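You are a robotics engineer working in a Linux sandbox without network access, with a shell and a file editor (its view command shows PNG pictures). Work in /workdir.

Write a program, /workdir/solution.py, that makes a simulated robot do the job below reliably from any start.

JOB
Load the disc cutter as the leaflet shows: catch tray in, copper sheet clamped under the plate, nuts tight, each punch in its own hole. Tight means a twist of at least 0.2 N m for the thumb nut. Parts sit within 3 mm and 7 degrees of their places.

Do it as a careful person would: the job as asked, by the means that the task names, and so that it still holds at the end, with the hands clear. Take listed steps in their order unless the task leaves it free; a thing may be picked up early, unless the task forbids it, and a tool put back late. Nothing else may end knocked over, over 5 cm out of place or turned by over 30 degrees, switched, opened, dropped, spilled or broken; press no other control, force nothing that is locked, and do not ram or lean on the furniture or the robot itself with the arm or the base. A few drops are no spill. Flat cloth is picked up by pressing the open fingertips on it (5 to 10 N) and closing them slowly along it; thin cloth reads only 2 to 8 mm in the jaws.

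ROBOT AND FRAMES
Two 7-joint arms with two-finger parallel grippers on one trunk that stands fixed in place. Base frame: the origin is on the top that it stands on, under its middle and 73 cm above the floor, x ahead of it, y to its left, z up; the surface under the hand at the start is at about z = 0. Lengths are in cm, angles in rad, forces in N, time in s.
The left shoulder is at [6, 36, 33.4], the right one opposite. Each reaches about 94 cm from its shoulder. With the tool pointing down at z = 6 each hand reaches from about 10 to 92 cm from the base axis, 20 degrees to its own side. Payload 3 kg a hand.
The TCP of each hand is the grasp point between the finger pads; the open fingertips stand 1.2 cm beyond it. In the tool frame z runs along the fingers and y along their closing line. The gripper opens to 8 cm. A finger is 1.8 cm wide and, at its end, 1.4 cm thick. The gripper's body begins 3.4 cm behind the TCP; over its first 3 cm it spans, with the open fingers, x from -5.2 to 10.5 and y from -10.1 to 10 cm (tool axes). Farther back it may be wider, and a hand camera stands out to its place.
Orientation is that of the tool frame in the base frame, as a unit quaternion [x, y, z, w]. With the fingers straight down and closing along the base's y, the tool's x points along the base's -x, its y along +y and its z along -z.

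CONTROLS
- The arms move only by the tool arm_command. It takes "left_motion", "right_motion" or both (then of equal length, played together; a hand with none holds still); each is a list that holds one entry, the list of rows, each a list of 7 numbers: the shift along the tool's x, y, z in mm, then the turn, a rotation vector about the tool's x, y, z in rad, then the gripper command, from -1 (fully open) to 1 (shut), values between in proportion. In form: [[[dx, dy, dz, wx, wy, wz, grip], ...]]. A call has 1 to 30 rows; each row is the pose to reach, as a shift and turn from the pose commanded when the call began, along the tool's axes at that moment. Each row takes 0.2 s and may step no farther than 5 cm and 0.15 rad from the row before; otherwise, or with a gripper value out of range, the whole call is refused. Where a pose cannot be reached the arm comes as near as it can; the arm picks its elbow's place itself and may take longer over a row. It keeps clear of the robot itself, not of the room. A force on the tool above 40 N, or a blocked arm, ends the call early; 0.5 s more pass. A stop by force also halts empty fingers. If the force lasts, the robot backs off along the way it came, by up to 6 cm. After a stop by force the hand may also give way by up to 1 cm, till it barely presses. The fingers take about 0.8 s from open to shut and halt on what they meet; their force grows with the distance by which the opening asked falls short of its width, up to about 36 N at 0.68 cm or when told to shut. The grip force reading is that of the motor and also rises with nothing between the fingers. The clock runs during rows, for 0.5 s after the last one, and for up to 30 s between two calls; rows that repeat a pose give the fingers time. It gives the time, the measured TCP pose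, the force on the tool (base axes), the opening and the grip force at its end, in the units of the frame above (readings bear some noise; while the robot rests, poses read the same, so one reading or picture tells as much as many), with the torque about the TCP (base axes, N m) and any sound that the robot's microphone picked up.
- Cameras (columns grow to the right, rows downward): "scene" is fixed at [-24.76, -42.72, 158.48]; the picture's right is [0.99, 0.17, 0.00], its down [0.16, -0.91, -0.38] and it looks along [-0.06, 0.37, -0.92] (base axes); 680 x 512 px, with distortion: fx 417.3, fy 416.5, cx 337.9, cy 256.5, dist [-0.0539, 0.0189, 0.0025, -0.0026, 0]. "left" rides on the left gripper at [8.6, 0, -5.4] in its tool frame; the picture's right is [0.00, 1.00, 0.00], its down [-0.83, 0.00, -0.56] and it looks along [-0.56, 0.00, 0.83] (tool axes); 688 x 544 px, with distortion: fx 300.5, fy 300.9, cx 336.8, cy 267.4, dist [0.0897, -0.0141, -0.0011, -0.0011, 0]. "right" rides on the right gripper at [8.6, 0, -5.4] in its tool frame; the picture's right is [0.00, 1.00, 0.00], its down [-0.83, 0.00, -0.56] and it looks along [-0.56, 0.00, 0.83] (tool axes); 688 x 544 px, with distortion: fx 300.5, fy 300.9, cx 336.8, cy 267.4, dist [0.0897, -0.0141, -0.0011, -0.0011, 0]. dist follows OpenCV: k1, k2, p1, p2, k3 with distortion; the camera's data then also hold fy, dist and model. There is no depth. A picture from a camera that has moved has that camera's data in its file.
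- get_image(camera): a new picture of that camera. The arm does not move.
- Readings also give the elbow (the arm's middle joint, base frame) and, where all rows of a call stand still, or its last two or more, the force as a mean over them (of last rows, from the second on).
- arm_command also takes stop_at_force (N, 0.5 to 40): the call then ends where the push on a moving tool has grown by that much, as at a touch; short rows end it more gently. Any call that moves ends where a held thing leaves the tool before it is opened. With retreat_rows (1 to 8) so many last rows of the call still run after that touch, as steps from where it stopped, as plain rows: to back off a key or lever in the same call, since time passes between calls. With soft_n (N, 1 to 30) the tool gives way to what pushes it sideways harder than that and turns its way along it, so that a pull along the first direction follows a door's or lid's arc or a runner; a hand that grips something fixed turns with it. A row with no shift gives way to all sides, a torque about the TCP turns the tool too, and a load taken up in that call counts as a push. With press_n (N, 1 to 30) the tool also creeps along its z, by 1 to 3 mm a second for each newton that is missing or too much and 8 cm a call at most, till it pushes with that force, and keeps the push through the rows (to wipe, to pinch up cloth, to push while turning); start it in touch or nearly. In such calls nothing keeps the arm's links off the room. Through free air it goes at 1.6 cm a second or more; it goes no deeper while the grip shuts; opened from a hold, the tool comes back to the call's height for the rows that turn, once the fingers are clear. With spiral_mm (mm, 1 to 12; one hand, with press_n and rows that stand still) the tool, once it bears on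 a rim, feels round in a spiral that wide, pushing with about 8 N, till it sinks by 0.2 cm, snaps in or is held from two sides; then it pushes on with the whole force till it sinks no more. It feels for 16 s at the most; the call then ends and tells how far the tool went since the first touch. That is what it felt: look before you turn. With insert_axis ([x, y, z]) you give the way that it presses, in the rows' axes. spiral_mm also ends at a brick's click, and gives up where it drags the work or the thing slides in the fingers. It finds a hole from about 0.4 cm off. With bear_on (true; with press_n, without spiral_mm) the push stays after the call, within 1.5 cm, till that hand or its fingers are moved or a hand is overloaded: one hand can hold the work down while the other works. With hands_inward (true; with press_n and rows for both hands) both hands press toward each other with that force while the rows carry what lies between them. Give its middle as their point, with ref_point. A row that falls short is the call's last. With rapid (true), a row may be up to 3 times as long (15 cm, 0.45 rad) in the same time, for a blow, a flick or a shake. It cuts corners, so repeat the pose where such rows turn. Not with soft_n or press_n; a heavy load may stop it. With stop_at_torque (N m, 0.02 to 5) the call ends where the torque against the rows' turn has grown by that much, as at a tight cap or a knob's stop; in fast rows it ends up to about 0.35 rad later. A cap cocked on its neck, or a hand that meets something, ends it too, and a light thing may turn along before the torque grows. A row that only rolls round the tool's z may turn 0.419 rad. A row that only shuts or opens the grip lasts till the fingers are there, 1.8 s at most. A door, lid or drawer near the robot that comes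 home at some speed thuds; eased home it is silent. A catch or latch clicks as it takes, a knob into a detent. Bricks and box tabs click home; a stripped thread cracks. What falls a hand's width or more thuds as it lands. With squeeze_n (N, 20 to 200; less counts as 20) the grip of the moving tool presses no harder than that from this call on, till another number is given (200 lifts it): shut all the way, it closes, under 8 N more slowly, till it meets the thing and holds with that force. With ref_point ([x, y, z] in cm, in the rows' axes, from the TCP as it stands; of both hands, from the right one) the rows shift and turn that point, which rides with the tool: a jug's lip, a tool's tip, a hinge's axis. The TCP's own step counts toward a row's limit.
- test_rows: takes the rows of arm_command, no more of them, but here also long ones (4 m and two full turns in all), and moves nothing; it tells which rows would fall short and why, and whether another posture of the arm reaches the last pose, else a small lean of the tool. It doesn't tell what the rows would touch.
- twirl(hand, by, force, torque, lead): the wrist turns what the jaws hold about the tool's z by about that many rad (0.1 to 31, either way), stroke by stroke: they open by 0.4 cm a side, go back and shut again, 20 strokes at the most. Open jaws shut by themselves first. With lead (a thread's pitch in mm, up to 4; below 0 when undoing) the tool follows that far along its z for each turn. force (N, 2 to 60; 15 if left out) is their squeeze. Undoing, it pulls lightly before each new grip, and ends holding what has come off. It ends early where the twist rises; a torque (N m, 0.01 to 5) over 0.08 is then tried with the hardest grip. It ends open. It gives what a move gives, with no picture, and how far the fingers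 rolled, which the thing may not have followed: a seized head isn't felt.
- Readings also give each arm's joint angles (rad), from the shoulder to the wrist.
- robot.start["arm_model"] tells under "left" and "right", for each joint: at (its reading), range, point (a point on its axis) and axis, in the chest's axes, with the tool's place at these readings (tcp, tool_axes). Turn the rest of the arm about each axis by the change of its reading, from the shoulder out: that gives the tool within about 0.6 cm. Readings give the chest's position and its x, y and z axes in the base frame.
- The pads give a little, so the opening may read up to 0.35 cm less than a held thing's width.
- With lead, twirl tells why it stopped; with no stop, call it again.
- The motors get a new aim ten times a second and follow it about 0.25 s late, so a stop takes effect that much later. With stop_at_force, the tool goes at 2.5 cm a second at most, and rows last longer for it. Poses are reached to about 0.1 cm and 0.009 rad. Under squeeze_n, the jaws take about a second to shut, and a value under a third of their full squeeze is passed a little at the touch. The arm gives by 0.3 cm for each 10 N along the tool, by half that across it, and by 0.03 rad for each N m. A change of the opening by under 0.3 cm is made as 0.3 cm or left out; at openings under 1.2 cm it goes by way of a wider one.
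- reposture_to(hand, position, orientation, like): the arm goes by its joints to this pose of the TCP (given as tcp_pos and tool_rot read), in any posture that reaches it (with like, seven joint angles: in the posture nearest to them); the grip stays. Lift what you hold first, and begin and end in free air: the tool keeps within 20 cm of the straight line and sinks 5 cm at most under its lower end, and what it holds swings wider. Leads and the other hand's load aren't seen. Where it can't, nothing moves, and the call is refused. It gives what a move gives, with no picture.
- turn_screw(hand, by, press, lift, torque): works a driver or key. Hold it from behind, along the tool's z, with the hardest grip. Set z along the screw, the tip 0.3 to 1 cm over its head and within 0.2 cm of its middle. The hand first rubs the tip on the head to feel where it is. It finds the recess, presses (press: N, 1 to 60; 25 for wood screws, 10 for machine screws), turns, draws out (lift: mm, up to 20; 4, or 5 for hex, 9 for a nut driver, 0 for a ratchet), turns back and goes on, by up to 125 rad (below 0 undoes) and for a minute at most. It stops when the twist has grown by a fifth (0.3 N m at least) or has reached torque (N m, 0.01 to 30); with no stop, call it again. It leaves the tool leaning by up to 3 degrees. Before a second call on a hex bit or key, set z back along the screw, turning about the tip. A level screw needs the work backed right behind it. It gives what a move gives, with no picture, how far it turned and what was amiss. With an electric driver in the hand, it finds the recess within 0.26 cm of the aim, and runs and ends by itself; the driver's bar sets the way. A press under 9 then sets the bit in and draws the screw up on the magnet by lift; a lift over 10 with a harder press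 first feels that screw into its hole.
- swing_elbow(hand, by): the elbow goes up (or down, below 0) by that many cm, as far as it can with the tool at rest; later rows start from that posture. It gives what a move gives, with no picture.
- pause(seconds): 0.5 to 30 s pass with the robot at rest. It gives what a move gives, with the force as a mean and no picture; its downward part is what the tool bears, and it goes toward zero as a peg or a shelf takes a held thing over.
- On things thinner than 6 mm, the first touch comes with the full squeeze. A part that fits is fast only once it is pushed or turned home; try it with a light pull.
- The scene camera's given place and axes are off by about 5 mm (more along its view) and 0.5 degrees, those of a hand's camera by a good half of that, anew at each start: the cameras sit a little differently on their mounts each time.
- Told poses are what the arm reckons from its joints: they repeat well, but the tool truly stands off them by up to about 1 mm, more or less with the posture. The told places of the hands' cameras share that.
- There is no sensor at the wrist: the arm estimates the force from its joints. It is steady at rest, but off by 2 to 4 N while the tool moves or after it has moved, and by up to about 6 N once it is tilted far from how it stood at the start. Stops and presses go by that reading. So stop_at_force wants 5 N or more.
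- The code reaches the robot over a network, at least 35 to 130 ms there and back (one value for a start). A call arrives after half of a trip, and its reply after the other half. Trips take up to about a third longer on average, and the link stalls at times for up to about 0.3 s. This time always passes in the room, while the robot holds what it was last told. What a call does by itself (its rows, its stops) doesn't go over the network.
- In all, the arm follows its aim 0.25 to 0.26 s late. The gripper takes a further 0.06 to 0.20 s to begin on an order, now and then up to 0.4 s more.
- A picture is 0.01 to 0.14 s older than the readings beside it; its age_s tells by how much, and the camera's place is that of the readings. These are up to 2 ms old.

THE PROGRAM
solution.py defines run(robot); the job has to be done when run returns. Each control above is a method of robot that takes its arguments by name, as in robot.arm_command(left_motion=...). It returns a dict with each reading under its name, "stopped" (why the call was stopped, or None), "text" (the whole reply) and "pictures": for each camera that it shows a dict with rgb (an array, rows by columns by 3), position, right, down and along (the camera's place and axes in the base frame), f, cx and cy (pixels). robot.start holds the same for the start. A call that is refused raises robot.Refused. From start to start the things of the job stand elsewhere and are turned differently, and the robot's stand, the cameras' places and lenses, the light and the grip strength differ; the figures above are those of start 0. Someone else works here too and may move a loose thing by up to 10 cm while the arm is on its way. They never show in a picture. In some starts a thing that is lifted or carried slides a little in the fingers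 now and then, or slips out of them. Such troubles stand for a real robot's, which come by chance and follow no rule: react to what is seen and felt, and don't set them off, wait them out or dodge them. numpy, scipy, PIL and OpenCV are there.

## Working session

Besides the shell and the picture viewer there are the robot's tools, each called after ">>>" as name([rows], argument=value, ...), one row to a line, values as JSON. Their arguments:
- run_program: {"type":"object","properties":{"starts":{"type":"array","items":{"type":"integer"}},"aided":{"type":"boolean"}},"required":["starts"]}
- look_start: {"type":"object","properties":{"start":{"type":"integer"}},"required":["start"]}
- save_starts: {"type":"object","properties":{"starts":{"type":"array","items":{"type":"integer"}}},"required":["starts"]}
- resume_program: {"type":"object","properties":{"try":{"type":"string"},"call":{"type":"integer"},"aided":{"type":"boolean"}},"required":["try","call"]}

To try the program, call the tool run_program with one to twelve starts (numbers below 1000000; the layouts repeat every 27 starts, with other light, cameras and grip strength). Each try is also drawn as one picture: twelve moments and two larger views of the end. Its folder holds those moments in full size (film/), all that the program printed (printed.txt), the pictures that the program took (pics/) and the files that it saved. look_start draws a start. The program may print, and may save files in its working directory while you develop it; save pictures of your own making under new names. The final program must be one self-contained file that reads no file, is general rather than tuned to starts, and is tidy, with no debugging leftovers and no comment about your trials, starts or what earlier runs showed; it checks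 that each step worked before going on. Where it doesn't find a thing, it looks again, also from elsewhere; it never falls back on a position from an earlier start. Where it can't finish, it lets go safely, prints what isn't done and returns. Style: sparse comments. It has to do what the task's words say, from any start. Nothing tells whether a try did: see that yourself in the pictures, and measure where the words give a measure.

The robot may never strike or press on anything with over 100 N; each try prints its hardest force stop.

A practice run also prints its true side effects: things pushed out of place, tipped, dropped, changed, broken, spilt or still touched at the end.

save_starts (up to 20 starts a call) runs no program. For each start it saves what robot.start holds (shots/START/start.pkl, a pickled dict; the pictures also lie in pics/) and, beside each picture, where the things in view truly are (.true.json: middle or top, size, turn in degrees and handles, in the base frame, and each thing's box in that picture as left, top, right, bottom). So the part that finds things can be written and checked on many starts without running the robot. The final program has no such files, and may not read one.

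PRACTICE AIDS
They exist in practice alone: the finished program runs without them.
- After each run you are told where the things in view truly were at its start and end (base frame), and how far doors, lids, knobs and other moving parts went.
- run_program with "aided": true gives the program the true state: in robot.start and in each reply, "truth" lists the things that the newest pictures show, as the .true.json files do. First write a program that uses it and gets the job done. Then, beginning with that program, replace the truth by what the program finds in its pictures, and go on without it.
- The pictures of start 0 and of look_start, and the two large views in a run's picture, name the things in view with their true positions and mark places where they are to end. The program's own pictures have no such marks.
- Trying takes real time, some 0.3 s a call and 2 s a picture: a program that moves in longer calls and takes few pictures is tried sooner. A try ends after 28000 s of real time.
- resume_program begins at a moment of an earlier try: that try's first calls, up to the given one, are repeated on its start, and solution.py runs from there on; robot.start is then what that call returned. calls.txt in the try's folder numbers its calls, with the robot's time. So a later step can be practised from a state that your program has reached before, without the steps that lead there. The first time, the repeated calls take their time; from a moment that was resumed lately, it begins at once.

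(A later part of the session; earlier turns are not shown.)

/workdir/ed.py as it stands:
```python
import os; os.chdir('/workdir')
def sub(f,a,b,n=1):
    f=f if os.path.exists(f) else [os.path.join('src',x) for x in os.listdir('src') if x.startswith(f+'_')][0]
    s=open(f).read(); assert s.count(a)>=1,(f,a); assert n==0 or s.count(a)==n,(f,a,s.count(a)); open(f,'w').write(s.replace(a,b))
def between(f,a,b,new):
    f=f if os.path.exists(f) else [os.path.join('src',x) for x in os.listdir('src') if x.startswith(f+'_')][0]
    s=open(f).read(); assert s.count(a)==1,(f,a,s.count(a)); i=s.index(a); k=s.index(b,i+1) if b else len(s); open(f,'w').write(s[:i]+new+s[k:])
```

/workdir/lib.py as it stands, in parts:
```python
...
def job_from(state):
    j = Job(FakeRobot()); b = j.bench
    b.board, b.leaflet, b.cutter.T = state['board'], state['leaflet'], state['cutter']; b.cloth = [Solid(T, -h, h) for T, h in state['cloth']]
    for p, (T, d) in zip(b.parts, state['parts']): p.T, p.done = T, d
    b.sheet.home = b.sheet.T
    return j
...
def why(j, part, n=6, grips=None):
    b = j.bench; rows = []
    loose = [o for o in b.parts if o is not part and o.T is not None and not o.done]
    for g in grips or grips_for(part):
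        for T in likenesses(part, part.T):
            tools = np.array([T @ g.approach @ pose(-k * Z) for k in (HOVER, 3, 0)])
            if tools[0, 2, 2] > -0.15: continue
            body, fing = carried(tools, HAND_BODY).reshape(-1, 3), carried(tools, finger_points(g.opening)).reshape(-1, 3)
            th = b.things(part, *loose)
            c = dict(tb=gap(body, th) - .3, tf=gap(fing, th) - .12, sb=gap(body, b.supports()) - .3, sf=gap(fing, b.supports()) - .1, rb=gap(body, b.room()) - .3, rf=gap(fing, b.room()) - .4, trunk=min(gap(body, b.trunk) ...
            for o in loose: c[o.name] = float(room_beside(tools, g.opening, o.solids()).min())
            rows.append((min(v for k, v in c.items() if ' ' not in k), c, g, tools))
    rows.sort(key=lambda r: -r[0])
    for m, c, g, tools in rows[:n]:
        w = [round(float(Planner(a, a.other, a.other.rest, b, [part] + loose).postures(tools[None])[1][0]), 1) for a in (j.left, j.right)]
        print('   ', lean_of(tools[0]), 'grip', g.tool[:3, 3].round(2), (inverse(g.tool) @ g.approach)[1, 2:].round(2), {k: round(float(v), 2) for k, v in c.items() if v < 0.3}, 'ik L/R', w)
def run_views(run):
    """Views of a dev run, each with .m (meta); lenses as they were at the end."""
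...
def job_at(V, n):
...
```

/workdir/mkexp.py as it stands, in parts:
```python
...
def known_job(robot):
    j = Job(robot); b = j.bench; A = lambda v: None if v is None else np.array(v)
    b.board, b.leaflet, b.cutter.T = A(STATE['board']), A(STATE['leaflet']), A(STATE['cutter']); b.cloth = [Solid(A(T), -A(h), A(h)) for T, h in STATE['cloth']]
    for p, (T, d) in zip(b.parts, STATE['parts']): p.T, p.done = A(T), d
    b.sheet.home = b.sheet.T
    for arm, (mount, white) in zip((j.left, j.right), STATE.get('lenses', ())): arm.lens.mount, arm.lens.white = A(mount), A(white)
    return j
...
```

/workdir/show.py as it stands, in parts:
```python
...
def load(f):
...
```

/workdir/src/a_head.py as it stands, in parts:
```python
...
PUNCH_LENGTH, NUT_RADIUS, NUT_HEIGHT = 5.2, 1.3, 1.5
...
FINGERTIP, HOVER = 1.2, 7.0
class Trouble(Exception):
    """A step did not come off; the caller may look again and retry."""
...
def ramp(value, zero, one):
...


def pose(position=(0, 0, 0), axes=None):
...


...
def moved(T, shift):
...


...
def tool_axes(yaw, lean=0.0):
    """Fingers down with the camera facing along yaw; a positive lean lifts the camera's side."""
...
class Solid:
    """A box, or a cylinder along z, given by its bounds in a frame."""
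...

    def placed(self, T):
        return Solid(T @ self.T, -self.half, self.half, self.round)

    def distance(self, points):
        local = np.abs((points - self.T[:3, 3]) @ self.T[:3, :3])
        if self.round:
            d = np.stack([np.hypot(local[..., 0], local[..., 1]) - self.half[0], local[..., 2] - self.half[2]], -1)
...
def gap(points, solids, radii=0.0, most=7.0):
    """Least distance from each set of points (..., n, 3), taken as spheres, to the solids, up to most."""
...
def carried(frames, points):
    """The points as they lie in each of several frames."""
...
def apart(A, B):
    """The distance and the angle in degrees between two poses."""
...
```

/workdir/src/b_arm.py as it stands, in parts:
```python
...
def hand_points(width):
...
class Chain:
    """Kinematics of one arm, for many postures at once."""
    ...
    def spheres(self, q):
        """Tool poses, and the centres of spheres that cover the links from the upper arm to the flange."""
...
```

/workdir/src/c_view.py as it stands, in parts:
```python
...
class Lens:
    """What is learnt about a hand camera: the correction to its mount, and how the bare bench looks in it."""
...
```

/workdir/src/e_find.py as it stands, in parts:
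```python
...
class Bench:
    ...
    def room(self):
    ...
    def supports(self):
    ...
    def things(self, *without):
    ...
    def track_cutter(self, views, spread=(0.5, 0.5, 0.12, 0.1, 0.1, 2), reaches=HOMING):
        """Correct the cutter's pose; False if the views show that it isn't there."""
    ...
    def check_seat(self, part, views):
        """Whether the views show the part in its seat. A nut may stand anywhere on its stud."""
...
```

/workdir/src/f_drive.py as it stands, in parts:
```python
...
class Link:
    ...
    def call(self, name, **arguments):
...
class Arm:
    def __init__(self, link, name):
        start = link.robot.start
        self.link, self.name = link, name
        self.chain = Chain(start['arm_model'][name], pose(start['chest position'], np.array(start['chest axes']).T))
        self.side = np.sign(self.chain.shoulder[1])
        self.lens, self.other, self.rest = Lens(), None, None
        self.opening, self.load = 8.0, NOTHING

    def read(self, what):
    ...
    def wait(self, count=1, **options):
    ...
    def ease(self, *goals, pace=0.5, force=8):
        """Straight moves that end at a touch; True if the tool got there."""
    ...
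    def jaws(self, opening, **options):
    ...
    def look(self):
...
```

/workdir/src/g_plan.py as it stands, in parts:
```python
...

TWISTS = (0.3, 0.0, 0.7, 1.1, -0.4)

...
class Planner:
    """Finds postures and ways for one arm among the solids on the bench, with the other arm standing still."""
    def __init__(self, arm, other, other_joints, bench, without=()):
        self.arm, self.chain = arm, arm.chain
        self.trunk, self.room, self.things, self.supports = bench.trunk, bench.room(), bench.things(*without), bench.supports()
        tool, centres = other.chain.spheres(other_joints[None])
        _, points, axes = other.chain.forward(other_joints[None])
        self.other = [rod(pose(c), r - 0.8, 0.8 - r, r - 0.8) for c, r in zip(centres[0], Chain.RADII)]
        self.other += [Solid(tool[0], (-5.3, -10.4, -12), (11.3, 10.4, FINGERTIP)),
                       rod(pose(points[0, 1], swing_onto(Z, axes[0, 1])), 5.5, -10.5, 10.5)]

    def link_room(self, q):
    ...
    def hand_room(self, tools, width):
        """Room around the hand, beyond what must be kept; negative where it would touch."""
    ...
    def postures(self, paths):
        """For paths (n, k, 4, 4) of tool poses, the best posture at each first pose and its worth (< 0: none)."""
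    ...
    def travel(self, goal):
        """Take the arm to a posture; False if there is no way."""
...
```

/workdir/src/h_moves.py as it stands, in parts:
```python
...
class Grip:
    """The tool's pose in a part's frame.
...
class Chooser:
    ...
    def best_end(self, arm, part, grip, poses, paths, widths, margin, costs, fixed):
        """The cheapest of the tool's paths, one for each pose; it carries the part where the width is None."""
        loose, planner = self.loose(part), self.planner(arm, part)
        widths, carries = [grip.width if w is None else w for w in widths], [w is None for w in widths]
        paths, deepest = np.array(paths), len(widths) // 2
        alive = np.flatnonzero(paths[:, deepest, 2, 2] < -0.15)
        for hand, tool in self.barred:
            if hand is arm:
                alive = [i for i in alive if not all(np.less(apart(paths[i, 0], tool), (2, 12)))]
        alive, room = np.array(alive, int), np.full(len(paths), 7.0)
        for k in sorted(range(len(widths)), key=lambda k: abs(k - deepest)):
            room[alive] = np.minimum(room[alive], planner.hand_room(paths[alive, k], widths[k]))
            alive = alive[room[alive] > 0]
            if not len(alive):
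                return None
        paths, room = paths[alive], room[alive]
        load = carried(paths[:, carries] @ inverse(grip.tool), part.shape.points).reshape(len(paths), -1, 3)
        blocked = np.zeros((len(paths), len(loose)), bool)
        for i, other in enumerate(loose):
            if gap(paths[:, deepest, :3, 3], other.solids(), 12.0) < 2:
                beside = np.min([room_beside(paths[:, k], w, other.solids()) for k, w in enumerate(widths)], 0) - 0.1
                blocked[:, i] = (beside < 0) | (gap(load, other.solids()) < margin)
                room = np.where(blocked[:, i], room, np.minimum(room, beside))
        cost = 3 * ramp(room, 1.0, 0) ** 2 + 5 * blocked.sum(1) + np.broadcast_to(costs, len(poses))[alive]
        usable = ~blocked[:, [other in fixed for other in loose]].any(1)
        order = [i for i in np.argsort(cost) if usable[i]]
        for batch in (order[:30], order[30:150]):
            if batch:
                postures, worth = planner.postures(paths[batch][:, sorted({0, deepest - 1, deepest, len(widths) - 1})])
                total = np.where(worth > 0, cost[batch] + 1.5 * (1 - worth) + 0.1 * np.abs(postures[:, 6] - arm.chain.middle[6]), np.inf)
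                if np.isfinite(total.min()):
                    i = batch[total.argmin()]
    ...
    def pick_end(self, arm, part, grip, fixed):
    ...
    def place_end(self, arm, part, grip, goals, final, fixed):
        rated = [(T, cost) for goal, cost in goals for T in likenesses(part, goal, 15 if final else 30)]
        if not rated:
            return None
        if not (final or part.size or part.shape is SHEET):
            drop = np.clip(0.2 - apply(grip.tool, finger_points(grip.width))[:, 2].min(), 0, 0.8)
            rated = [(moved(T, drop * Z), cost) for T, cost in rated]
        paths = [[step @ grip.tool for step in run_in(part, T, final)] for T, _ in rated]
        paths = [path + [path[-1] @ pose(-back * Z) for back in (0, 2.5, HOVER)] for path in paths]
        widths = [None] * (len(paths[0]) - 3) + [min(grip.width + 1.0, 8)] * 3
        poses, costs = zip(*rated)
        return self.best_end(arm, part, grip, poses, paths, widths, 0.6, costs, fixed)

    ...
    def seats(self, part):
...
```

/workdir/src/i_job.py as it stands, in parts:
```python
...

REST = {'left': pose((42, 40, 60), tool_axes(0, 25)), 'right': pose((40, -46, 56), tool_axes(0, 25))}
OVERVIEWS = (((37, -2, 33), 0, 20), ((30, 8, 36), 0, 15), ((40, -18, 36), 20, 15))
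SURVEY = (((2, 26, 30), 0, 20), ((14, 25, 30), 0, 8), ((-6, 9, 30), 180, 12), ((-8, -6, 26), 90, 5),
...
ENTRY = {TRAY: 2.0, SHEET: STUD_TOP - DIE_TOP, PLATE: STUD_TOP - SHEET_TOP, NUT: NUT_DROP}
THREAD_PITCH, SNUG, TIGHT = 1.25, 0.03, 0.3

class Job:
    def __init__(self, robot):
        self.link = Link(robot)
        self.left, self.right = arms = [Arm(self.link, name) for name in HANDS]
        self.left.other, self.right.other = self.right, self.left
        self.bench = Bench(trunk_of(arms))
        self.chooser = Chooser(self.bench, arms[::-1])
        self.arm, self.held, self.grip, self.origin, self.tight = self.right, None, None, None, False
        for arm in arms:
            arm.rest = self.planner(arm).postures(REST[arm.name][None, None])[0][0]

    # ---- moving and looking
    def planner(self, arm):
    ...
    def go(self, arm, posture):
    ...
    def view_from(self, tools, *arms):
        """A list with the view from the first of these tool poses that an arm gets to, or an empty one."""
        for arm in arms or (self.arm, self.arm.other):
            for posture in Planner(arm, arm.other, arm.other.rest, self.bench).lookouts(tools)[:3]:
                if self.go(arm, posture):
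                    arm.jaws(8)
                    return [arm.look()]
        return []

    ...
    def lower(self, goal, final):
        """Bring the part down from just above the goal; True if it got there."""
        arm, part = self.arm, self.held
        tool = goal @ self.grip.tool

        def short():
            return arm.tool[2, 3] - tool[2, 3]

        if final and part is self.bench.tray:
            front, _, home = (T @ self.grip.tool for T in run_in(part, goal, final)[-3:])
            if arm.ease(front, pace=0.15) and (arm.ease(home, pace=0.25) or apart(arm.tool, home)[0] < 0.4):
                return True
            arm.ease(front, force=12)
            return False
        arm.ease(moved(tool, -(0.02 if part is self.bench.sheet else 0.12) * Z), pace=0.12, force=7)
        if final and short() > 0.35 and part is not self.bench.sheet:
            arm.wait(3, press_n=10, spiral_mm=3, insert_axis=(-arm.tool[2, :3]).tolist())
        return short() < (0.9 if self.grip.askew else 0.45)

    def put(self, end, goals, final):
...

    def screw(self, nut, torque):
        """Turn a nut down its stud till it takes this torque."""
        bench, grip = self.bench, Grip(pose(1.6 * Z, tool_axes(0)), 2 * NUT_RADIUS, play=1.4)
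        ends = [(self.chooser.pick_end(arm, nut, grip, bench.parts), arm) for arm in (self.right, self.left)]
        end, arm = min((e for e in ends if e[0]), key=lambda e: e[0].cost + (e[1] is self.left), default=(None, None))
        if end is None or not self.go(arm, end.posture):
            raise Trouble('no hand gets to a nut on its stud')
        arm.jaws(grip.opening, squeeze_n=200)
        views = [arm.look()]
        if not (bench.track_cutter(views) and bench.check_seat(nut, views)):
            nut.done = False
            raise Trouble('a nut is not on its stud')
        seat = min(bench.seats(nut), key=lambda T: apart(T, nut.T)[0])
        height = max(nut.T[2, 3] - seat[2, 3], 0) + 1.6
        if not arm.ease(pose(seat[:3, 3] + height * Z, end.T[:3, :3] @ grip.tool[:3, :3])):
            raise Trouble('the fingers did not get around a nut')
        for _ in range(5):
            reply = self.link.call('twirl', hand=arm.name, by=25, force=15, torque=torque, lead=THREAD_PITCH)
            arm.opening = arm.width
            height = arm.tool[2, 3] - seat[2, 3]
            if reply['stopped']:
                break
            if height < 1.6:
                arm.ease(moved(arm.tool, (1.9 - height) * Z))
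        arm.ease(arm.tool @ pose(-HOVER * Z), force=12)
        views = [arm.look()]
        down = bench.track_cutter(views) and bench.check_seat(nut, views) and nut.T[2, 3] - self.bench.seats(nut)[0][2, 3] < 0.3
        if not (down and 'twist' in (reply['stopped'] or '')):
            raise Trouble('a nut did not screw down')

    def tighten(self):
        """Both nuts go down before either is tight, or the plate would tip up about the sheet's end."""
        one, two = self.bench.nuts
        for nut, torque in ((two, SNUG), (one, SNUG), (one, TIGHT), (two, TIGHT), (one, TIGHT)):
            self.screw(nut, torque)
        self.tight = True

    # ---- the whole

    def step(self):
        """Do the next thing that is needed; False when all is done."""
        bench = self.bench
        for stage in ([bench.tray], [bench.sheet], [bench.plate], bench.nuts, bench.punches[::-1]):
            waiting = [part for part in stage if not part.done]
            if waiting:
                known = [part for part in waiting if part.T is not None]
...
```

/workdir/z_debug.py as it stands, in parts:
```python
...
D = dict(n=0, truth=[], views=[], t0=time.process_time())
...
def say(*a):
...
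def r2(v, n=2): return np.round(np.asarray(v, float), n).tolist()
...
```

```bash
cd /workdir && python3 - <<'EOF'
from ed import *
sub('a', """    def placed(self, T):
        return Solid(T @ self.T, -self.half, self.half, self.round)
""", """    def placed(self, T):
        return Solid(T @ self.T, -self.half, self.half, self.round)

    def grown(self, margin):
        return Solid(self.T, -self.half - margin, self.half + margin, self.round)
""")
sub('g', """        self.trunk, self.room, self.things, self.supports = bench.trunk, bench.room(), bench.things(*without), bench.supports()
""", """        self.room, self.things, self.supports = bench.room(), bench.things(*without), bench.supports()
        self.trunk = bench.trunk[:2] + [foot.grown(1.4) for foot in bench.trunk[2:]]
""")
sub('g', "axes[0, 1])), 5.5, -10.5, 10.5)]", "axes[0, 1])), 7, -12, 12)]")
EOF
grep "NO WAY" runs/019_start13/log.txt | cut -c1-200 | sed -n '1,4p'
cat > t.py <<'EOF'
exec(open('lib.py').read())
import re
V = run_views('019_start13'); j=job_at(V,84); b=j.bench
p=Planner(j.right,j.left,np.array([-0.48,-0.53,0.3,2.26,0.15,1.39,-0.24]),b)
goals=[eval(re.findall(r'\[[-0-9., ]+\]',l)[-1]) for l in open('runs/019_start13/log.txt') if 'NO WAY' in l][:4]+[V.meta[130]['joints'][1],V.meta[133]['joints'][1]]
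for q in goals:
    q=np.array(q); T,c=p.chain.spheres(q[None])
    print(T[0,:3,3].round(1),p.link_room(q[None]).round(1),p.hand_room(T,7).round(1),[round(float(gap(c[0,i:i+1],p.other,Chain.RADII[i:i+1],most=20)),1) for i in range(4,11)])
EOF
python3 t.py
```

```text
[95 162s cpu29]   NO WAY right [-0.39, -0.55, 0.24, 2.06, 0.12, 1.62, -0.45] [1.02, 0.67, 0.3, 1.78, -0.28, 0.73, -3.25]
[104 170s cpu30]   NO WAY right [0.76, 0.17, 0.4, 2.02, -0.08, 0.96, -0.36] [1.02, 0.67, 0.3, 1.78, -0.28, 0.73, -0.1]
[113 176s cpu30]   NO WAY right [0.2, 0.27, 1.05, 1.88, -0.26, 1.14, -0.23] [0.71, 0.86, 0.7, 1.66, -0.68, 0.89, 0.12]
[123 188s cpu31]   NO WAY right [0.16, 0.31, 1.02, 2.24, -0.38, 0.77, -3.28] [0.71, 0.86, 0.7, 1.66, -0.68, 0.89, -3.03]
[23.9 27.2  9.4] [-0.2] [-0.4] [14.7, 2.6, 11.5, 6.1, 1.0, 2.8, 5.8]
[23.9 27.2  9.4] [-0.2] [-0.4] [14.7, 2.6, 11.5, 6.1, 1.0, 2.8, 5.8]
[23.9 28.9  9. ] [-0.3] [-1.3] [15.5, 3.1, 11.2, 5.8, 0.9, 3.1, 6.2]
[23.9 28.9  9. ] [-0.3] [-1.3] [15.5, 3.1, 11.2, 5.8, 0.9, 3.1, 6.2]
[23.9 25.1  9.7] [0.6] [1.] [16.2, 4.3, 12.9, 7.9, 1.8, 3.3, 6.0]
[23.8 25.2  2.8] [1.7] [0.6] [15.6, 4.9, 14.1, 8.8, 2.9, 7.0, 10.9]
```

```bash
cd /workdir && python3 - <<'EOF'
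from ed import *
between('i', "REST = {", "OVERVIEWS", "")
sub('i', """        for arm in arms:
            arm.rest = self.planner(arm).postures(REST[arm.name][None, None])[0][0]
""", "")
sub('f', "self.lens, self.other, self.rest = Lens(), None, None", "self.lens, self.other = Lens(), None")
sub('g', "TWISTS = (", "REST = np.array([0.5, -0.25, -0.75, 1.6, -0.1, 2.1, -0.5])\nTWISTS = (")
sub('h', "arm.other.rest", "REST"); sub('i', "arm.other.rest", "REST"); sub('i', "arm.rest", "REST", 0)
sub('lib.py', "a.other.rest", "REST")
EOF
cat > t.py <<'EOF'
exec(open('lib.py').read())
j=job_from(pickle.load(open('bench13.pkl','rb')))
for a in (j.left,j.right):
    T,c=a.chain.spheres(REST[None]); print(T[0].round(2), c[0].round(0).tolist(), carried(T,hand_points(8))[0].min(0), j.planner(a).link_room(REST[None]))
EOF
python3 t.py; grep -n "rest" src/*.py | cut -c1-150
```

```text
[[-0.91  0.22 -0.34 43.02]
 [ 0.28  0.95 -0.15 51.27]
 [ 0.29 -0.24 -0.93 56.98]
 [ 0.    0.    0.    1.  ]] [[1.0, 38.0, 54.0], [5.0, 48.0, 64.0], [8.0, 36.0, 67.0], [19.0, 46.0, 70.0], [30.0, 49.0, 75.0], [40.0, 59.0, 79.0], [44.0, 46.0, 80.0], [42.0, 53.0, 79.0], [51.0, 55.0, 79.0], [49.0, 54.0, 73.0], [47.0, 53.0, 68.0]] [33.66970456 41.4462791  54.31118829] [-4.94974552]
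[[ -0.91  -0.22  -0.34  43.02]
 [ -0.28   0.95   0.15 -51.35]
 [  0.29   0.24  -0.93  56.97]
 [  0.     0.     0.     1.  ]] [[1.0, -39.0, 54.0], [8.0, -36.0, 67.0], [5.0, -48.0, 64.0], [19.0, -46.0, 70.0], [30.0, -49.0, 75.0], [44.0, -46.0, 80.0], [40.0, -60.0, 79.0], [42.0, -53.0, 79.0], [51.0, -55.0, 79.0], [49.0, -54.0, 73.0], [47.0, -53.0, 68.0]] [ 33.66587777 -64.02681519  54.30806969] [5.]
src/d_fit.py:64:def nearest_edges(view, edges, outer, tint, reach):
src/d_fit.py:95:            _, _, offset, weight = nearest_edges(view, apply(T, edges), outer, shape.tint, 2)
src/d_fit.py:121:                              *nearest_edges(view, apply(posed(x), edges), outer, shape.tint, round(reach * nearness))))
src/e_find.py:99:def nearest_views(views, point, count=6):
src/e_find.py:181:        """The height of what a thing would rest on at these places."""
src/e_find.py:190:        """The nearest pose in which the part lies or stands flat on what is under it."""
src/e_find.py:194:        rest = self.ground(apply(level, shape.points), part).max()
src/e_find.py:196:            rest = SHEET_TOP if rest > DIE_TOP else min(self.ground(level[None, :3, 3], part)[0], BOARD_TOP)
src/e_find.py:197:        return moved(level, (rest - apply(level, np.concatenate(shape.bodies))[:, 2].min()) * Z)
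src/e_find.py:279:            views = nearest_views(chart.views, apply(T, shape.middle))
src/e_find.py:286:    def could_rest(self, part, T):
src/e_find.py:297:            views = nearest_views(chart.views, middle, 4)
src/e_find.py:320:            views = nearest_views(chart.views, apply(T, usual.middle), 5)
src/e_find.py:326:                    fits = [(score * self.could_rest(part, T), T) for (score, T), part in zip(fits, missing)]
src/f_drive.py:59:    def move(self, *goals, pace=2.5, rest=0, **options):
src/f_drive.py:62:        while len(rows) + rest > 30:
src/f_drive.py:65:        return self.command(rows + rows[-1:] * rest, **options)['stopped']
src/f_drive.py:72:        stopped = self.move(*goals, pace=pace, rest=1, stop_at_force=force)
src/f_drive.py:74:            self.move(*goals, pace=min(pace, 0.2), rest=1, stop_at_force=force)
src/i_job.py:87:        near = nearest_views(views, bench.cutter.middle)
```

```bash
cd /workdir && sed -i 's/^REST = np.array.*/REST = np.array([0.45, -0.25, -0.4, 1.6, -0.1, 2.1, -0.5])/' src/g_plan.py && python3 t.py && cat tdry.py
```

```text
[[-8.100e-01  4.900e-01 -3.200e-01  4.461e+01]
 [ 5.100e-01  8.600e-01  1.000e-02  3.833e+01]
 [ 2.800e-01 -1.500e-01 -9.500e-01  5.917e+01]
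 [ 0.000e+00  0.000e+00  0.000e+00  1.000e+00]] [[1.0, 38.0, 54.0], [7.0, 46.0, 65.0], [7.0, 33.0, 67.0], [20.0, 39.0, 71.0], [30.0, 39.0, 76.0], [43.0, 45.0, 82.0], [43.0, 31.0, 82.0], [43.0, 38.0, 82.0], [52.0, 38.0, 82.0], [50.0, 38.0, 75.0], [48.0, 38.0, 71.0]] [35.83341166 27.58243642 56.94445622] [5.]
[[-8.100e-01 -4.900e-01 -3.200e-01  4.461e+01]
 [-5.100e-01  8.600e-01 -1.000e-02 -3.841e+01]
 [ 2.800e-01  1.500e-01 -9.500e-01  5.917e+01]
 [ 0.000e+00  0.000e+00  0.000e+00  1.000e+00]] [[1.0, -38.0, 54.0], [7.0, -33.0, 67.0], [7.0, -46.0, 65.0], [20.0, -39.0, 71.0], [30.0, -39.0, 76.0], [43.0, -31.0, 82.0], [43.0, -45.0, 82.0], [43.0, -38.0, 82.0], [52.0, -38.0, 82.0], [50.0, -38.0, 75.0], [48.0, -38.0, 71.0]] [ 35.82969108 -48.89325002  56.94107389] [5.]
exec(open('lib.py').read())
v=sys.argv[1]=='v'
for s in map(int,sys.argv[1+v:]):
    t=time.time(); out=dry(job_from(pickle.load(open(f'bench{s}.pkl','rb'))),v); print(s,f'{time.time()-t:.0f}s',*out,sep='\n    ',flush=True)
```

```bash
cd /workdir && tail -32 runs/019_start7/log.txt | cut -c1-230 | head -24; sed -n '205,235p' runs/019_start7/calls.txt | tr '\n' ';'
```

```text
[285 467s cpu46]     12 mm punch at[10.0, -15.4, 3.6] tilt 0 s0.66 ERR[-0.11, 0.04, -0.0] truetilt 0
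[285 467s cpu46]     14 mm punch at[-12.9, -11.9, 0.8] tilt 90 s0.53 ERR[-0.14, -0.02, -0.01] truetilt 90
[285 467s cpu46]     16 mm punch at[-14.1, 16.5, 2.7] tilt 0 s0.74 ERR[-0.15, 0.03, 0.0] truetilt 0
[285 467s cpu46]     19 mm punch at[5.8, -24.8, 3.5] tilt 0 s0.58 ERR[-0.09, -0.0, -0.08] truetilt 0
[285 467s cpu46]     22 mm punch at[-21.5, -4.4, 2.7] tilt 0 s0.78 ERR[-0.11, 0.0, -0.0] truetilt 0
[290 478s cpu46]   seat True thumb nut at[-0.1, 8.5, 8.0] tilt 1 s0.91 ERR[-0.18, -0.01, 0.01] truetilt 0 rel [-0.06, 8.59, 7.14]
[292 494s cpu46]   stop twirl {'torque': 0.03} | the twist at the wrist rose to the torque asked for | tcp [0.03, 8.56, 8.8] F [0.0, 0.4, -1.7] w 3.92 ['fingers rolled: 0.035', 'strokes: 2']
[295 498s cpu46]   seat True thumb nut at[-0.0, 8.5, 8.0] tilt 0 s0.90 ERR[-0.15, -0.02, 0.05] truetilt 0 rel [-0.04, 8.58, 7.16]
[295 498s cpu46] TROUBLE a nut did not screw down
[345 573s cpu57] SURVEY cutter base at[-0.0, -0.0, 4.6] tilt 0 s0.00 ERR[-0.12, 0.0, -0.02] truetilt 0 dyaw -0.1 leaflet [18.2, -1.0]
[345 573s cpu57]     10 mm punch at[10.0, 20.0, 3.6] tilt 0 s0.68 ERR[-0.14, 0.05, -0.0] truetilt 0
[345 573s cpu57]     12 mm punch at[10.0, -15.4, 3.6] tilt 0 s0.66 ERR[-0.1, 0.04, 0.0] truetilt 0
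[345 573s cpu57]     14 mm punch at[-12.9, -11.7, 0.8] tilt 90 s0.51 ERR[-0.11, 0.1, -0.01] truetilt 90
[345 573s cpu57]     16 mm punch at[-14.2, 16.5, 2.7] tilt 0 s0.74 ERR[-0.17, 0.02, 0.0] truetilt 0
[345 573s cpu57]     19 mm punch at[5.8, -24.8, 3.5] tilt 0 s0.61 ERR[-0.07, 0.01, -0.07] truetilt 0
[345 573s cpu57]     22 mm punch at[-21.5, -4.5, 2.7] tilt 0 s0.78 ERR[-0.11, -0.01, 0.0] truetilt 0
[350 584s cpu57]   seat True thumb nut at[-0.0, 8.5, 8.0] tilt 1 s0.89 ERR[-0.13, -0.03, 0.02] truetilt 0 rel [-0.06, 8.59, 7.16]
[352 600s cpu57]   stop twirl {'torque': 0.03} | the twist at the wrist rose to the torque asked for | tcp [0.01, 8.56, 8.84] F [0.5, -1.5, -1.3] w 3.92 ['fingers rolled: 0.035', 'strokes: 2']
[355 604s cpu57]   seat True thumb nut at[-0.1, 8.6, 8.0] tilt 1 s0.92 ERR[-0.18, -0.0, 0.02] truetilt 0 rel [-0.08, 8.59, 7.13]
[355 604s cpu57] TROUBLE a nut did not screw down
[405 679s cpu67] SURVEY cutter base at[-0.0, -0.0, 4.5] tilt 0 s0.00 ERR[-0.12, 0.0, -0.03] truetilt 0 dyaw -0.1 leaflet [18.2, -1.0]
[405 679s cpu67]     10 mm punch at[10.0, 20.0, 3.6] tilt 0 s0.67 ERR[-0.15, 0.03, -0.0] truetilt 0
[405 679s cpu67]     12 mm punch at[10.0, -15.4, 3.6] tilt 0 s0.68 ERR[-0.11, 0.02, -0.0] truetilt 0
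[405 679s cpu67]     14 mm punch at[-12.9, -11.8, 0.8] tilt 90 s0.49 ERR[-0.12, 0.02, -0.01] truetilt 90
205 335.5 s get_image;206 336.5 s arm_command;207 337.7 s arm_command;208 341.5 s arm_command;209 342.2 s arm_command;210 342.3 s get_image;211 344.8 s reposture_to;212 345.6 s arm_command;213 345.6 s get_image;214 348.9 s arm_command;215 349.7 s arm_command;216 349.7 s get_image;217 350.8 s arm_command;218 354.2 s arm_command;219 355.2 s arm_command;220 356.3 s arm_command;221 359.9 s arm_command;222 362.3 s reposture_to;223 363.7 s arm_command;224 364.5 s arm_command;225 364.5 s get_image;226 367.0 s reposture_to;227 370.4 s reposture_to;228 371.8 s arm_command;229 372.6 s arm_command;230 372.6 s get_image;231 376.3 s arm_command;232 388.2 s twirl;233 391.8 s arm_command;234 392.6 s arm_command;235 392.6 s get_image;
```

```bash
cd /workdir && python3 - <<'EOF'
from ed import *
# reach cost and soft bars
sub('h', """        alive = np.flatnonzero(paths[:, deepest, 2, 2] < -0.15)
        for hand, tool in self.barred:
            if hand is arm:
                alive = [i for i in alive if not all(np.less(apart(paths[i, 0], tool), (2, 12)))]
""", """        alive = np.flatnonzero(paths[:, deepest, 2, 2] < -0.15)
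        costs = costs + 3 * ramp(np.linalg.norm(paths[:, deepest, :2, 3] - arm.chain.shoulder[:2], axis=1), 60, 85)
        for tool in (tool for hand, tool in self.barred if hand is arm):
            alive = [i for i in alive if not all(np.less(apart(paths[i, 0], tool), (2, 12)))]
            costs += 1.5 * (np.linalg.norm(paths[:, 0, :3, 3] - tool[:3, 3], axis=1) < 6)
""")
sub('h', "np.broadcast_to(costs, len(poses))[alive]", "costs[alive]")
sub('h', "widths, 0.6, costs, fixed)", "widths, 0.6, np.array(costs), fixed)")
sub('i', """        if np.abs(arm.joints - REST).max() > 0.05 and not self.planner(arm).travel(REST):
            raise Trouble(f'the {arm.name} arm found no way back')
""", """        \"\"\"Take the arm out of the way; at a pinch it is left to the robot to keep clear of itself.\"\"\"
        planner = self.planner(arm)
        if np.abs(arm.joints - REST).max() > 0.05 and not planner.travel(REST):
            planner.other, planner.trunk = [], []
            if not planner.travel(REST):
                raise Trouble(f'the {arm.name} arm found no way back')
""")
between('i', "    def screw(self, nut, torque):", "    # ---- the whole", '''    def twirl(self, by, torque):
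        """Turn the nut between the fingers; True if it took the torque."""
        arm = self.arm
        reply = self.link.call('twirl', hand=arm.name, by=by, force=15, torque=torque, lead=math.copysign(THREAD_PITCH, by))
        arm.opening = arm.width
        return 'twist' in (reply['stopped'] or '')

    def screw(self, nut, torque):
        """Turn a nut down its stud till it takes this torque. One that is only snug is eased again."""
        bench, grip = self.bench, Grip(pose(1.6 * Z, tool_axes(0)), 2 * NUT_RADIUS, play=1.4)
        ends = [(self.chooser.pick_end(arm, nut, grip, bench.parts), arm) for arm in (self.right, self.left)]
        end, arm = min((e for e in ends if e[0]), key=lambda e: e[0].cost + (e[1] is self.left), default=(None, None))
        if end is None or not self.go(arm, end.posture):
            raise Trouble('no hand gets to a nut on its stud')
        arm.jaws(grip.opening, squeeze_n=200)
        views = [arm.look()]
        if not (bench.track_cutter(views) and bench.check_seat(nut, views)):
            nut.done = False
            raise Trouble('a nut is not on its stud')
        seat = min(bench.seats(nut), key=lambda T: apart(T, nut.T)[0])
        height = max(nut.T[2, 3] - seat[2, 3], 0) + 1.6
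        if not arm.ease(pose(seat[:3, 3] + height * Z, end.T[:3, :3] @ grip.tool[:3, :3])):
            raise Trouble('the fingers did not get around a nut')
        for _ in range(5):
            firm = self.twirl(25, torque)
            if firm:
                break
            height = arm.tool[2, 3] - seat[2, 3]
            if height < 1.6:
                arm.ease(moved(arm.tool, (1.9 - height) * Z))
        if firm and torque < TIGHT:
            self.twirl(-3, TIGHT)
        arm.jaws(grip.opening)
        arm.ease(arm.tool @ pose(-HOVER * Z), force=12)
        views = [arm.look()]
        down = bench.track_cutter(views) and bench.check_seat(nut, views) and nut.T[2, 3] - self.bench.seats(nut)[0][2, 3] < 0.3
        if not (down and firm):
            raise Trouble('a nut did not screw down')

    def tighten(self):
        """Both nuts go down before either is tight, or the plate would tip up about the sheet's end."""
        one, two = self.bench.nuts
        for nut, torque in ((two, SNUG), (one, TIGHT), (two, TIGHT), (one, TIGHT)):
            self.screw(nut, torque)
        self.tight = True

''')
sub('i', "THREAD_PITCH, SNUG, TIGHT = 1.25, 0.03, 0.3", "THREAD_PITCH, SNUG, TIGHT = 1.25, 0.08, 0.3")
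sub('i', """        arm.ease(moved(tool, -(0.02 if part is self.bench.sheet else 0.12) * Z), pace=0.12, force=7)
        if final and short() > 0.35 and part is not self.bench.sheet:
            arm.wait(3, press_n=10, spiral_mm=3, insert_axis=(-arm.tool[2, :3]).tolist())
        return short() < (0.9 if self.grip.askew else 0.45)
""", """        if part is self.bench.sheet:
            return arm.ease(moved(tool, -0.02 * Z), pace=0.12, force=7)
        if arm.ease(moved(tool, -0.7 * Z), pace=0.12, force=7):
            return False
        if final and short() > 0.35:
            arm.wait(3, press_n=10, spiral_mm=3, insert_axis=(-arm.tool[2, :3]).tolist())
        return short() < (0.9 if self.grip.askew else 0.45)
""")
EOF
cat > mkstate.py <<'EOF'
# mkstate.py RUN N [done indices] -> state.pkl
import sys,pickle,glob
P=pickle.load(open(glob.glob(f'runs/{sys.argv[1]}')[0]+'/views.pkl','rb')); ms={m['n']:m for m in P['views']}
st=dict(ms[int(sys.argv[2])]['state']); L={m['hand']:(m['mount'],m['white']) for m in P['views']}; st['lenses']=[L['left'],L['right']]
st['parts']=[(T,d or str(i) in sys.argv[3:]) for i,(T,d) in enumerate(st['parts'])]; print([int(d) for _,d in st['parts']])
pickle.dump(st,open('state.pkl','wb'))
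EOF
python3 mkstate.py 019_start7 225 3 4
cat > x3.py <<'EOF'
_tw = Job.twirl
def twirl(self, by, torque):
    r = _tw(self, by, torque); a = self.arm; a.look()
    say('    after', by, torque, 'T', a.read('ft_torque'), [(t['name'][:6], r2(np.array(t['centre']) - self.bench.board[:3, 3], 1), t['yaw'], t['tilt']) for t in D['truth'] if t['name'] in ('thumb nut', 'guide plate', 'copper sheet', 'disc cutter base')])
    return r
Job.twirl = twirl
def _run(robot):
    j = known_job(robot)
    try:
        while j.step(): pass
    except Trouble as e: print('trouble', e)
EOF
python3 mkexp.py state.pkl x3.py
```

```text
[1, 1, 1, 1, 1, 0, 0, 0, 0, 0, 0]
```

>>> resume_program(try="019_start7", call=225, aided=true)

```text
start 7: the program ran to its end; ended at 1092 s after 163 calls; force stops 0; side effects: punch sixteen is still touched; picture: runs/021_start7/film.png
truly, at the start (base frame, cm): catch tray middle [27.2, -7.4, 1.8], turned -180.0 degrees; copper sheet middle [29.0, 34.1, 2.2], turned -90.0 degrees; guide plate middle [44.1, 14.1, 2.3], turned -90.0 degrees; ten millimetre punch middle [43.6, 34.1, 3.5], turned -90.0 degrees; twelve millimetre punch middle [43.6, -1.3, 3.5], turned -90.0 degrees; fourteen millimetre punch middle [20.7, 2.3, 0.7], turned 90.0 degrees; sixteen millimetre punch middle [19.5, 30.6, 2.6], turned -13.0 degrees; twenty-two millimetre punch middle [25.6, 15.7, 3.5], turned 125.0 degrees; thumb nut middle [48.6, 40.3, 0.9], turned -80.0 degrees; thumb nut middle [18.9, 20.6, 0.8], turned -98.0 degrees; leaflet middle [61.3, 13.5, 13.3], turned -88.0 degrees; disc cutter base middle [33.6, 14.1, 4.5], turned -90.0 degrees; green work board middle [35.6, 14.1, 1.2], turned -90.0 degrees
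truly, at the end (base frame, cm): catch tray middle [32.1, 14.1, 2.2], turned -90.0 degrees; copper sheet middle [33.6, 14.1, 5.2], turned -90.0 degrees; guide plate middle [33.6, 14.1, 5.8], turned -90.0 degrees; ten millimetre punch middle [43.6, 34.1, 3.5], turned -90.0 degrees; twelve millimetre punch middle [43.6, -1.3, 3.5], turned -90.0 degrees; fourteen millimetre punch middle [20.7, 2.3, 0.7], turned 90.0 degrees; sixteen millimetre punch middle [33.6, 13.7, 9.8], turned -90.0 degrees; nineteen millimetre punch middle [33.6, 11.5, 7.8], turned -42.0 degrees; twenty-two millimetre punch middle [33.6, 8.7, 7.8], turned 138.0 degrees; thumb nut middle [33.6, 22.7, 7.2], turned -106.0 degrees; thumb nut middle [33.6, 5.5, 7.2], turned 174.0 degrees; disc cutter base middle [33.6, 14.1, 4.5], turned -90.0 degrees; green work board middle [35.6, 14.1, 1.2], turned -90.0 degrees; leaflet middle [61.3, 13.5, 13.3], turned -88.0 degrees
trouble the cutter is not where it was
163 calls 38 pictures 1091.6 s, cpu 10
```

```bash
cd /workdir && cut -c1-330 runs/021_start7/log.txt
```

```text
[5 373s cpu1]   seat True thumb nut at[-0.0, 8.5, 8.0] tilt 1 s0.88 ERR[-0.15, -0.03, 0.05] truetilt 0 rel [-0.03, 8.58, 7.17]
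[7 438s cpu1]   stop twirl {'torque': 0.08} |  | tcp [0.01, 8.62, 8.54] F [-0.6, 0.9, -1.6] w 3.92 ['fingers rolled: 15.708', 'strokes: 6']
[9 439s cpu1]     after 25 0.08 T [-0.11 -0.12 -0.05] [('copper', [0.1, -0.0, 5.3], -90.0, 0), ('guide ', [0.1, -0.0, 5.9], -90.0, 0), ('thumb ', [0.1, 8.6, 7.7], 85.0, 0), ('thumb ', [0.1, -8.6, 8.0], -132.0, 0), ('disc c', [0.1, -0.0, 4.6], -90.0, 0)]
[10 508s cpu1]   stop twirl {'torque': 0.08} |  | tcp [0.02, 8.62, 8.13] F [-1.4, -0.3, -1.5] w 3.92 ['fingers rolled: 15.708', 'strokes: 6']
[12 509s cpu1]     after 25 0.08 T [-0.14 -0.17  0.08] [('copper', [0.1, -0.0, 5.3], -90.0, 0), ('guide ', [0.1, -0.0, 5.9], -90.0, 0), ('thumb ', [0.1, 8.6, 7.4], -96.0, 0), ('thumb ', [0.1, -8.6, 8.0], -132.0, 0), ('disc c', [0.1, -0.0, 4.6], -90.0, 0)]
[13 556s cpu1]   stop twirl {'torque': 0.08} | the twist at the wrist rose to the torque asked for | tcp [0.1, 8.62, 7.94] F [0.9, -0.3, -1.3] w 3.92 ['fingers rolled: 5.742', 'strokes: 6']
[15 557s cpu1]     after 25 0.08 T [ 0.25  0.11 -0.03] [('copper', [0.1, -0.0, 5.3], -90.0, 0), ('guide ', [0.1, -0.0, 5.9], -90.0, 0), ('thumb ', [0.1, 8.6, 7.3], -103.0, 0), ('thumb ', [0.1, -8.6, 8.0], -132.0, 0), ('disc c', [0.1, -0.0, 4.6], -90.0, 0)]
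[16 568s cpu1]   stop twirl {'torque': 0.3} |  | tcp [-0.05, 8.64, 8.0] F [0.1, 0.2, -1.6] w 3.92 ['fingers rolled: -3.002', 'strokes: 2']
[18 569s cpu1]     after -3 0.3 T [ 0.06 -0.07  0.1 ] [('copper', [0.1, -0.0, 5.3], -90.0, 0), ('guide ', [0.1, -0.0, 5.9], -90.0, 0), ('thumb ', [0.1, 8.6, 7.3], 68.0, 0), ('thumb ', [0.1, -8.6, 8.0], -132.0, 0), ('disc c', [0.1, -0.0, 4.6], -90.0, 0)]
[22 574s cpu1]   seat True thumb nut at[0.0, 8.6, 7.3] tilt 1 s0.92 ERR[-0.09, -0.01, 0.08] truetilt 0 rel [-0.04, 8.6, 6.51]
[26 578s cpu2]   seat True thumb nut at[0.0, -8.6, 7.9] tilt 0 s0.87 ERR[-0.11, 0.04, -0.04] truetilt 0 rel [0.01, -8.59, 7.11]
[28 648s cpu2]   stop twirl {'torque': 0.3} |  | tcp [0.05, -8.56, 8.4] F [-0.4, -0.7, -1.4] w 3.92 ['fingers rolled: 19.024', 'strokes: 7']
[30 648s cpu2]     after 25 0.3 T [0.16 0.11 0.11] [('copper', [0.1, -0.0, 5.3], -90.0, 0), ('guide ', [0.1, -0.0, 5.9], -90.0, 0), ('thumb ', [0.1, 8.6, 7.3], 68.0, 0), ('thumb ', [0.1, -8.6, 7.6], -141.0, 0), ('disc c', [0.1, -0.0, 4.6], -90.0, 0)]
[31 712s cpu2]   stop twirl {'torque': 0.3} |  | tcp [0.09, -8.61, 8.28] F [-2.6, -0.4, 0.5] w 3.92 ['fingers rolled: 15.708', 'strokes: 6']
[33 713s cpu2]     after 25 0.3 T [ 0.13 -0.39  0.06] [('copper', [0.1, -0.0, 5.3], -90.0, 0), ('guide ', [0.1, -0.0, 5.9], -90.0, 0), ('thumb ', [0.1, 8.6, 7.3], 68.0, 0), ('thumb ', [0.1, -8.6, 7.3], 40.0, 0), ('disc c', [0.1, -0.0, 4.6], -90.0, 0)]
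[34 749s cpu2]   stop twirl {'torque': 0.3} | the twist at the wrist rose to the torque asked for | tcp [0.07, -8.61, 8.25] F [-0.4, -0.2, -1.8] w 3.88 ['fingers rolled: 3.526', 'strokes: 4']
[36 750s cpu2]     after 25 0.3 T [ 0.15  0.09 -0.1 ] [('copper', [0.1, -0.0, 5.3], -90.0, 0), ('guide ', [0.1, -0.0, 5.9], -90.0, 0), ('thumb ', [0.1, 8.6, 7.3], 68.0, 0), ('thumb ', [0.1, -8.6, 7.3], 174.0, 0), ('disc c', [0.1, -0.0, 4.6], -90.0, 0)]
[40 755s cpu2]   seat True thumb nut at[0.0, -8.7, 7.2] tilt 1 s0.86 ERR[-0.09, -0.06, -0.08] truetilt 0 rel [-0.03, -8.59, 6.36]
[44 759s cpu2]   seat True thumb nut at[-0.0, 8.5, 7.3] tilt 1 s0.91 ERR[-0.14, -0.03, 0.03] truetilt 0 rel [-0.05, 8.6, 6.42]
[46 790s cpu3]   stop twirl {'torque': 0.3} | the twist at the wrist rose to the torque asked for | tcp [0.01, 8.65, 8.09] F [-0.9, 0.5, -0.4] w 3.88 ['fingers rolled: 3.211', 'strokes: 4']
[48 790s cpu3]     after 25 0.3 T [ 0.02 -0.21  0.06] [('copper', [0.1, -0.0, 5.3], -90.0, 0), ('guide ', [0.1, -0.0, 5.9], -90.0, 0), ('thumb ', [0.1, 8.6, 7.3], -106.0, 0), ('thumb ', [0.1, -8.6, 7.3], 174.0, 0), ('disc c', [0.1, -0.0, 4.6], -90.0, 0)]
[52 796s cpu3]   seat True thumb nut at[-0.0, 8.6, 7.2] tilt 1 s0.88 ERR[-0.15, -0.01, -0.04] truetilt 0 rel [-0.07, 8.6, 6.39]
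[56 800s cpu3]   seat True thumb nut at[-0.0, -8.6, 7.1] tilt 1 s0.88 ERR[-0.16, 0.04, -0.13] truetilt 0 rel [-0.05, -8.61, 6.36]
[58 876s cpu3]   stop twirl {'torque': 0.3} |  | tcp [-0.05, -8.57, 7.95] F [-1.2, -0.2, -0.3] w 4.0 ['fingers rolled: 15.9', 'strokes: 8']
[60 877s cpu3]     after 25 0.3 T [ 0.18 -0.02 -0.18] [('copper', [0.1, -0.0, 5.3], -90.0, 0), ('guide ', [0.1, -0.0, 5.9], -90.0, 0), ('thumb ', [0.1, 8.6, 7.3], -106.0, 0), ('thumb ', [0.1, -8.6, 7.3], 174.0, 0), ('disc c', [0.1, -0.0, 4.6], -90.0, 0)]
[62 950s cpu3]   stop twirl {'torque': 0.3} | the twist at the wrist rose to the torque asked for | tcp [0.01, -8.62, 8.21] F [-0.3, -1.2, -0.6] w 3.88 ['fingers rolled: 9.146', 'strokes: 8']
[64 951s cpu3]     after 25 0.3 T [ 0.3  -0.02 -0.06] [('copper', [0.1, -0.0, 5.3], -90.0, 0), ('guide ', [0.1, -0.0, 5.9], -90.0, 0), ('thumb ', [0.1, 8.6, 7.3], -106.0, 0), ('thumb ', [0.1, -8.6, 7.3], 174.0, 0), ('disc c', [0.1, -0.0, 4.6], -90.0, 0)]
[68 957s cpu3]   seat True thumb nut at[-0.0, -8.6, 7.1] tilt 1 s0.83 ERR[-0.14, -0.01, -0.12] truetilt 0 rel [-0.06, -8.58, 6.31]
[68 957s cpu5] MOVE 22 mm punch right final cost 0.0+0.0+0.0 pick yaw 166 lean -0  place yaw 105 lean -0 grip [0.0, 0.0, 4.3]
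[74 963s cpu5]   track 22 mm punch at[-21.5, -4.4, 2.6] tilt 0 s0.85 ERR[-0.12, 0.0, -0.02] truetilt 0
[77 968s cpu5]   track 22 mm punch at[-21.5, -4.5, 2.7] tilt 0 s0.85 ERR[-0.1, -0.02, 0.05] truetilt 0
[81 974s cpu5]   sight 22 mm punch at[-21.5, -4.5, 9.6] tilt 0 s0.85 ERR[-0.12, -0.04, -0.0] truetilt 0 change [-0.01, 0.05, -0.0] -0.3 w 2.2 | cutter 
[85 978s cpu5]   sight 22 mm punch at[0.0, -5.4, 14.9] tilt 1 s0.85 ERR[-0.1, 0.01, 0.03] truetilt 0 change [0.02, 0.0, 0.01] -0.1 w 2.2 | cutter [-0.09, -0.05, -0.0] truetilt 0 dyaw 0.0
[88 982s cpu5]   sight 22 mm punch at[0.0, -5.3, 9.7] tilt 0 s0.85 ERR[-0.1, 0.09, 0.02] truetilt 0 change [-0.01, -0.01, -0.02] 0.6 w 2.2 | cutter [-0.1, -0.03, 0.03] truetilt 0 dyaw -0.1
[90 987s cpu5]   stop arm_command {'stop_at_force': 7} | stopped in row 20 (right hand): the force on the tool changed by as much as was asked; the commanded pose now  | tcp [0.07, -5.33, 9.57] F [-0.5, -0.9, -1.9] w 2.2 ["right joints allow a turn about the tool's z of: [3.491, -3.491]"]
[91 989s cpu5]   stop arm_command {'stop_at_force': 7} | stopped in row 4 (right hand): the force on the tool changed by as much as was asked; the commanded pose now l | tcp [0.06, -5.32, 9.57] F [-0.2, -1.2, -1.0] w 2.2 ["right joints allow a turn about the tool's z of: [3.491, -3.491]"]
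[91 989s cpu5]   lower True short [0.02, 0.03, -0.02] F [-0.2, -1.2, -1.0]
[98 1000s cpu6]   seat True 22 mm punch at[0.0, -5.4, 7.8] tilt 1 s0.76 ERR[-0.1, 0.04, -0.02] truetilt 0 rel [0.01, -5.29, 5.18]
[98 1000s cpu6]   -> DONE 22 mm punch at[0.0, -5.4, 7.8] tilt 1 s0.76 ERR[-0.1, 0.04, -0.02] truetilt 0
[98 1000s cpu7] MOVE 19 mm punch right final cost 0.0+0.0+0.1 pick yaw 77 lean 0  place yaw 90 lean -0 grip [0.0, 0.0, 4.3]
[104 1008s cpu7]   track 19 mm punch at[5.8, -24.7, 3.4] tilt 0 s0.94 ERR[-0.08, 0.14, -0.13] truetilt 0
[107 1012s cpu7]   track 19 mm punch at[5.8, -24.8, 3.6] tilt 0 s0.78 ERR[-0.1, 0.03, 0.04] truetilt 0
[112 1019s cpu7]   sight 19 mm punch at[5.8, -24.8, 10.6] tilt 1 s0.78 ERR[-0.05, 0.06, 0.05] truetilt 0 change [-0.04, 0.03, 0.0] -0.7 w 1.88 | cutter 
[117 1024s cpu7]   sight 19 mm punch at[-0.1, -2.6, 14.9] tilt 0 s0.78 ERR[-0.08, 0.01, 0.04] truetilt 0 change [-0.02, 0.01, -0.01] 0.1 w 1.88 | cutter [-0.08, 0.05, -0.08] truetilt 0 dyaw -0.1
[120 1028s cpu7]   sight 19 mm punch at[0.1, -2.6, 9.6] tilt 1 s0.78 ERR[-0.16, -0.04, 0.02] truetilt 1 change [0.07, 0.02, 0.01] 1.3 w 1.88 | cutter [-0.1, -0.01, -0.01] truetilt 0 dyaw -0.1
[122 1031s cpu7]   stop arm_command {'stop_at_force': 7} | stopped in row 9 (right hand): the force on the tool changed by as much as was asked; the commanded pose now l | tcp [0.06, -2.58, 10.67] F [-2.0, -2.1, 0.3] w 1.88 ["right joints allow a turn about the tool's z of: [3.316, -3.84]"]
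[123 1034s cpu7]   stop arm_command {'press_n': 10} | stopped in row 3 (right hand): it sank and bears again, or is held from two sides; the commanded pose is now t | tcp [0.06, -2.63, 9.59] F [-1.3, -0.3, 0.2] w 1.88 ["right joints allow a turn about the tool's z of: [3.316, -3.84]", 'the right tool went since the first touch: 
[123 1034s cpu7]   lower True short [0.0, -0.04, -0.01] F [-1.3, -0.3, 0.2]
[130 1045s cpu7]   seat True 19 mm punch at[0.0, -2.6, 7.9] tilt 0 s0.82 ERR[-0.1, 0.04, 0.01] truetilt 0 rel [-0.0, -2.56, 5.22]
[130 1045s cpu7]   -> DONE 19 mm punch at[0.0, -2.6, 7.9] tilt 0 s0.82 ERR[-0.1, 0.04, 0.01] truetilt 0
[130 1045s cpu9] MOVE 16 mm punch right final cost 1.0+1.9+0.7 pick yaw 165 lean -15  place yaw 90 lean -15 grip [0.0, 0.0, 4.3]
[136 1053s cpu9]   track 16 mm punch at[-14.2, 16.5, 2.6] tilt 0 s0.91 ERR[-0.2, -0.01, -0.03] truetilt 0
[139 1058s cpu9]   track 16 mm punch at[-14.1, 16.4, 2.7] tilt 0 s0.93 ERR[-0.16, -0.02, 0.01] truetilt 0
[143 1064s cpu9]   sight 16 mm punch at[-14.3, 16.4, 9.7] tilt 0 s0.93 ERR[-0.18, -0.07, 0.03] truetilt 0 change [-0.04, 0.04, -0.02] -0.2 w 1.6 | cutter 
[147 1068s cpu9]   sight 16 mm punch at[0.0, -0.1, 14.9] tilt 0 s0.93 ERR[-0.12, 0.05, -0.0] truetilt 0 change [0.04, 0.02, 0.01] 0.6 w 1.6 | cutter [-0.09, -0.12, 0.02] truetilt 0 dyaw -0.1
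[150 1072s cpu9]   sight 16 mm punch at[0.0, -0.4, 9.8] tilt 23 s0.93 ERR[-0.11, -0.08, 0.0] truetilt 1 change [0.16, 0.01, -0.1] 22.9 w 1.6 | cutter [0.07, -0.13, 0.0] truetilt 0 dyaw -1.6
[155 1081s cpu10]   sight 16 mm punch at[-0.0, -0.5, 14.8] tilt 25 s0.93 ERR[-0.17, -0.15, -0.09] truetilt 23 change [-0.21, -0.04, 0.31] -25.4 w 1.6 | cutter [0.0, 0.01, -0.06] truetilt 0 dyaw -0.3
[160 1088s cpu10]   sight 16 mm punch at[0.1, -0.1, 14.8] tilt 0 s0.93 ERR[-0.14, 0.2, -0.21] truetilt 2 change [0.02, 0.05, 0.0] 0.3 w 1.6 | cutter [-0.09, -0.13, -0.01] truetilt 0 dyaw -0.1
[163 1092s cpu10] TROUBLE the cutter is not where it was
[163 1092s cpu10] END
```

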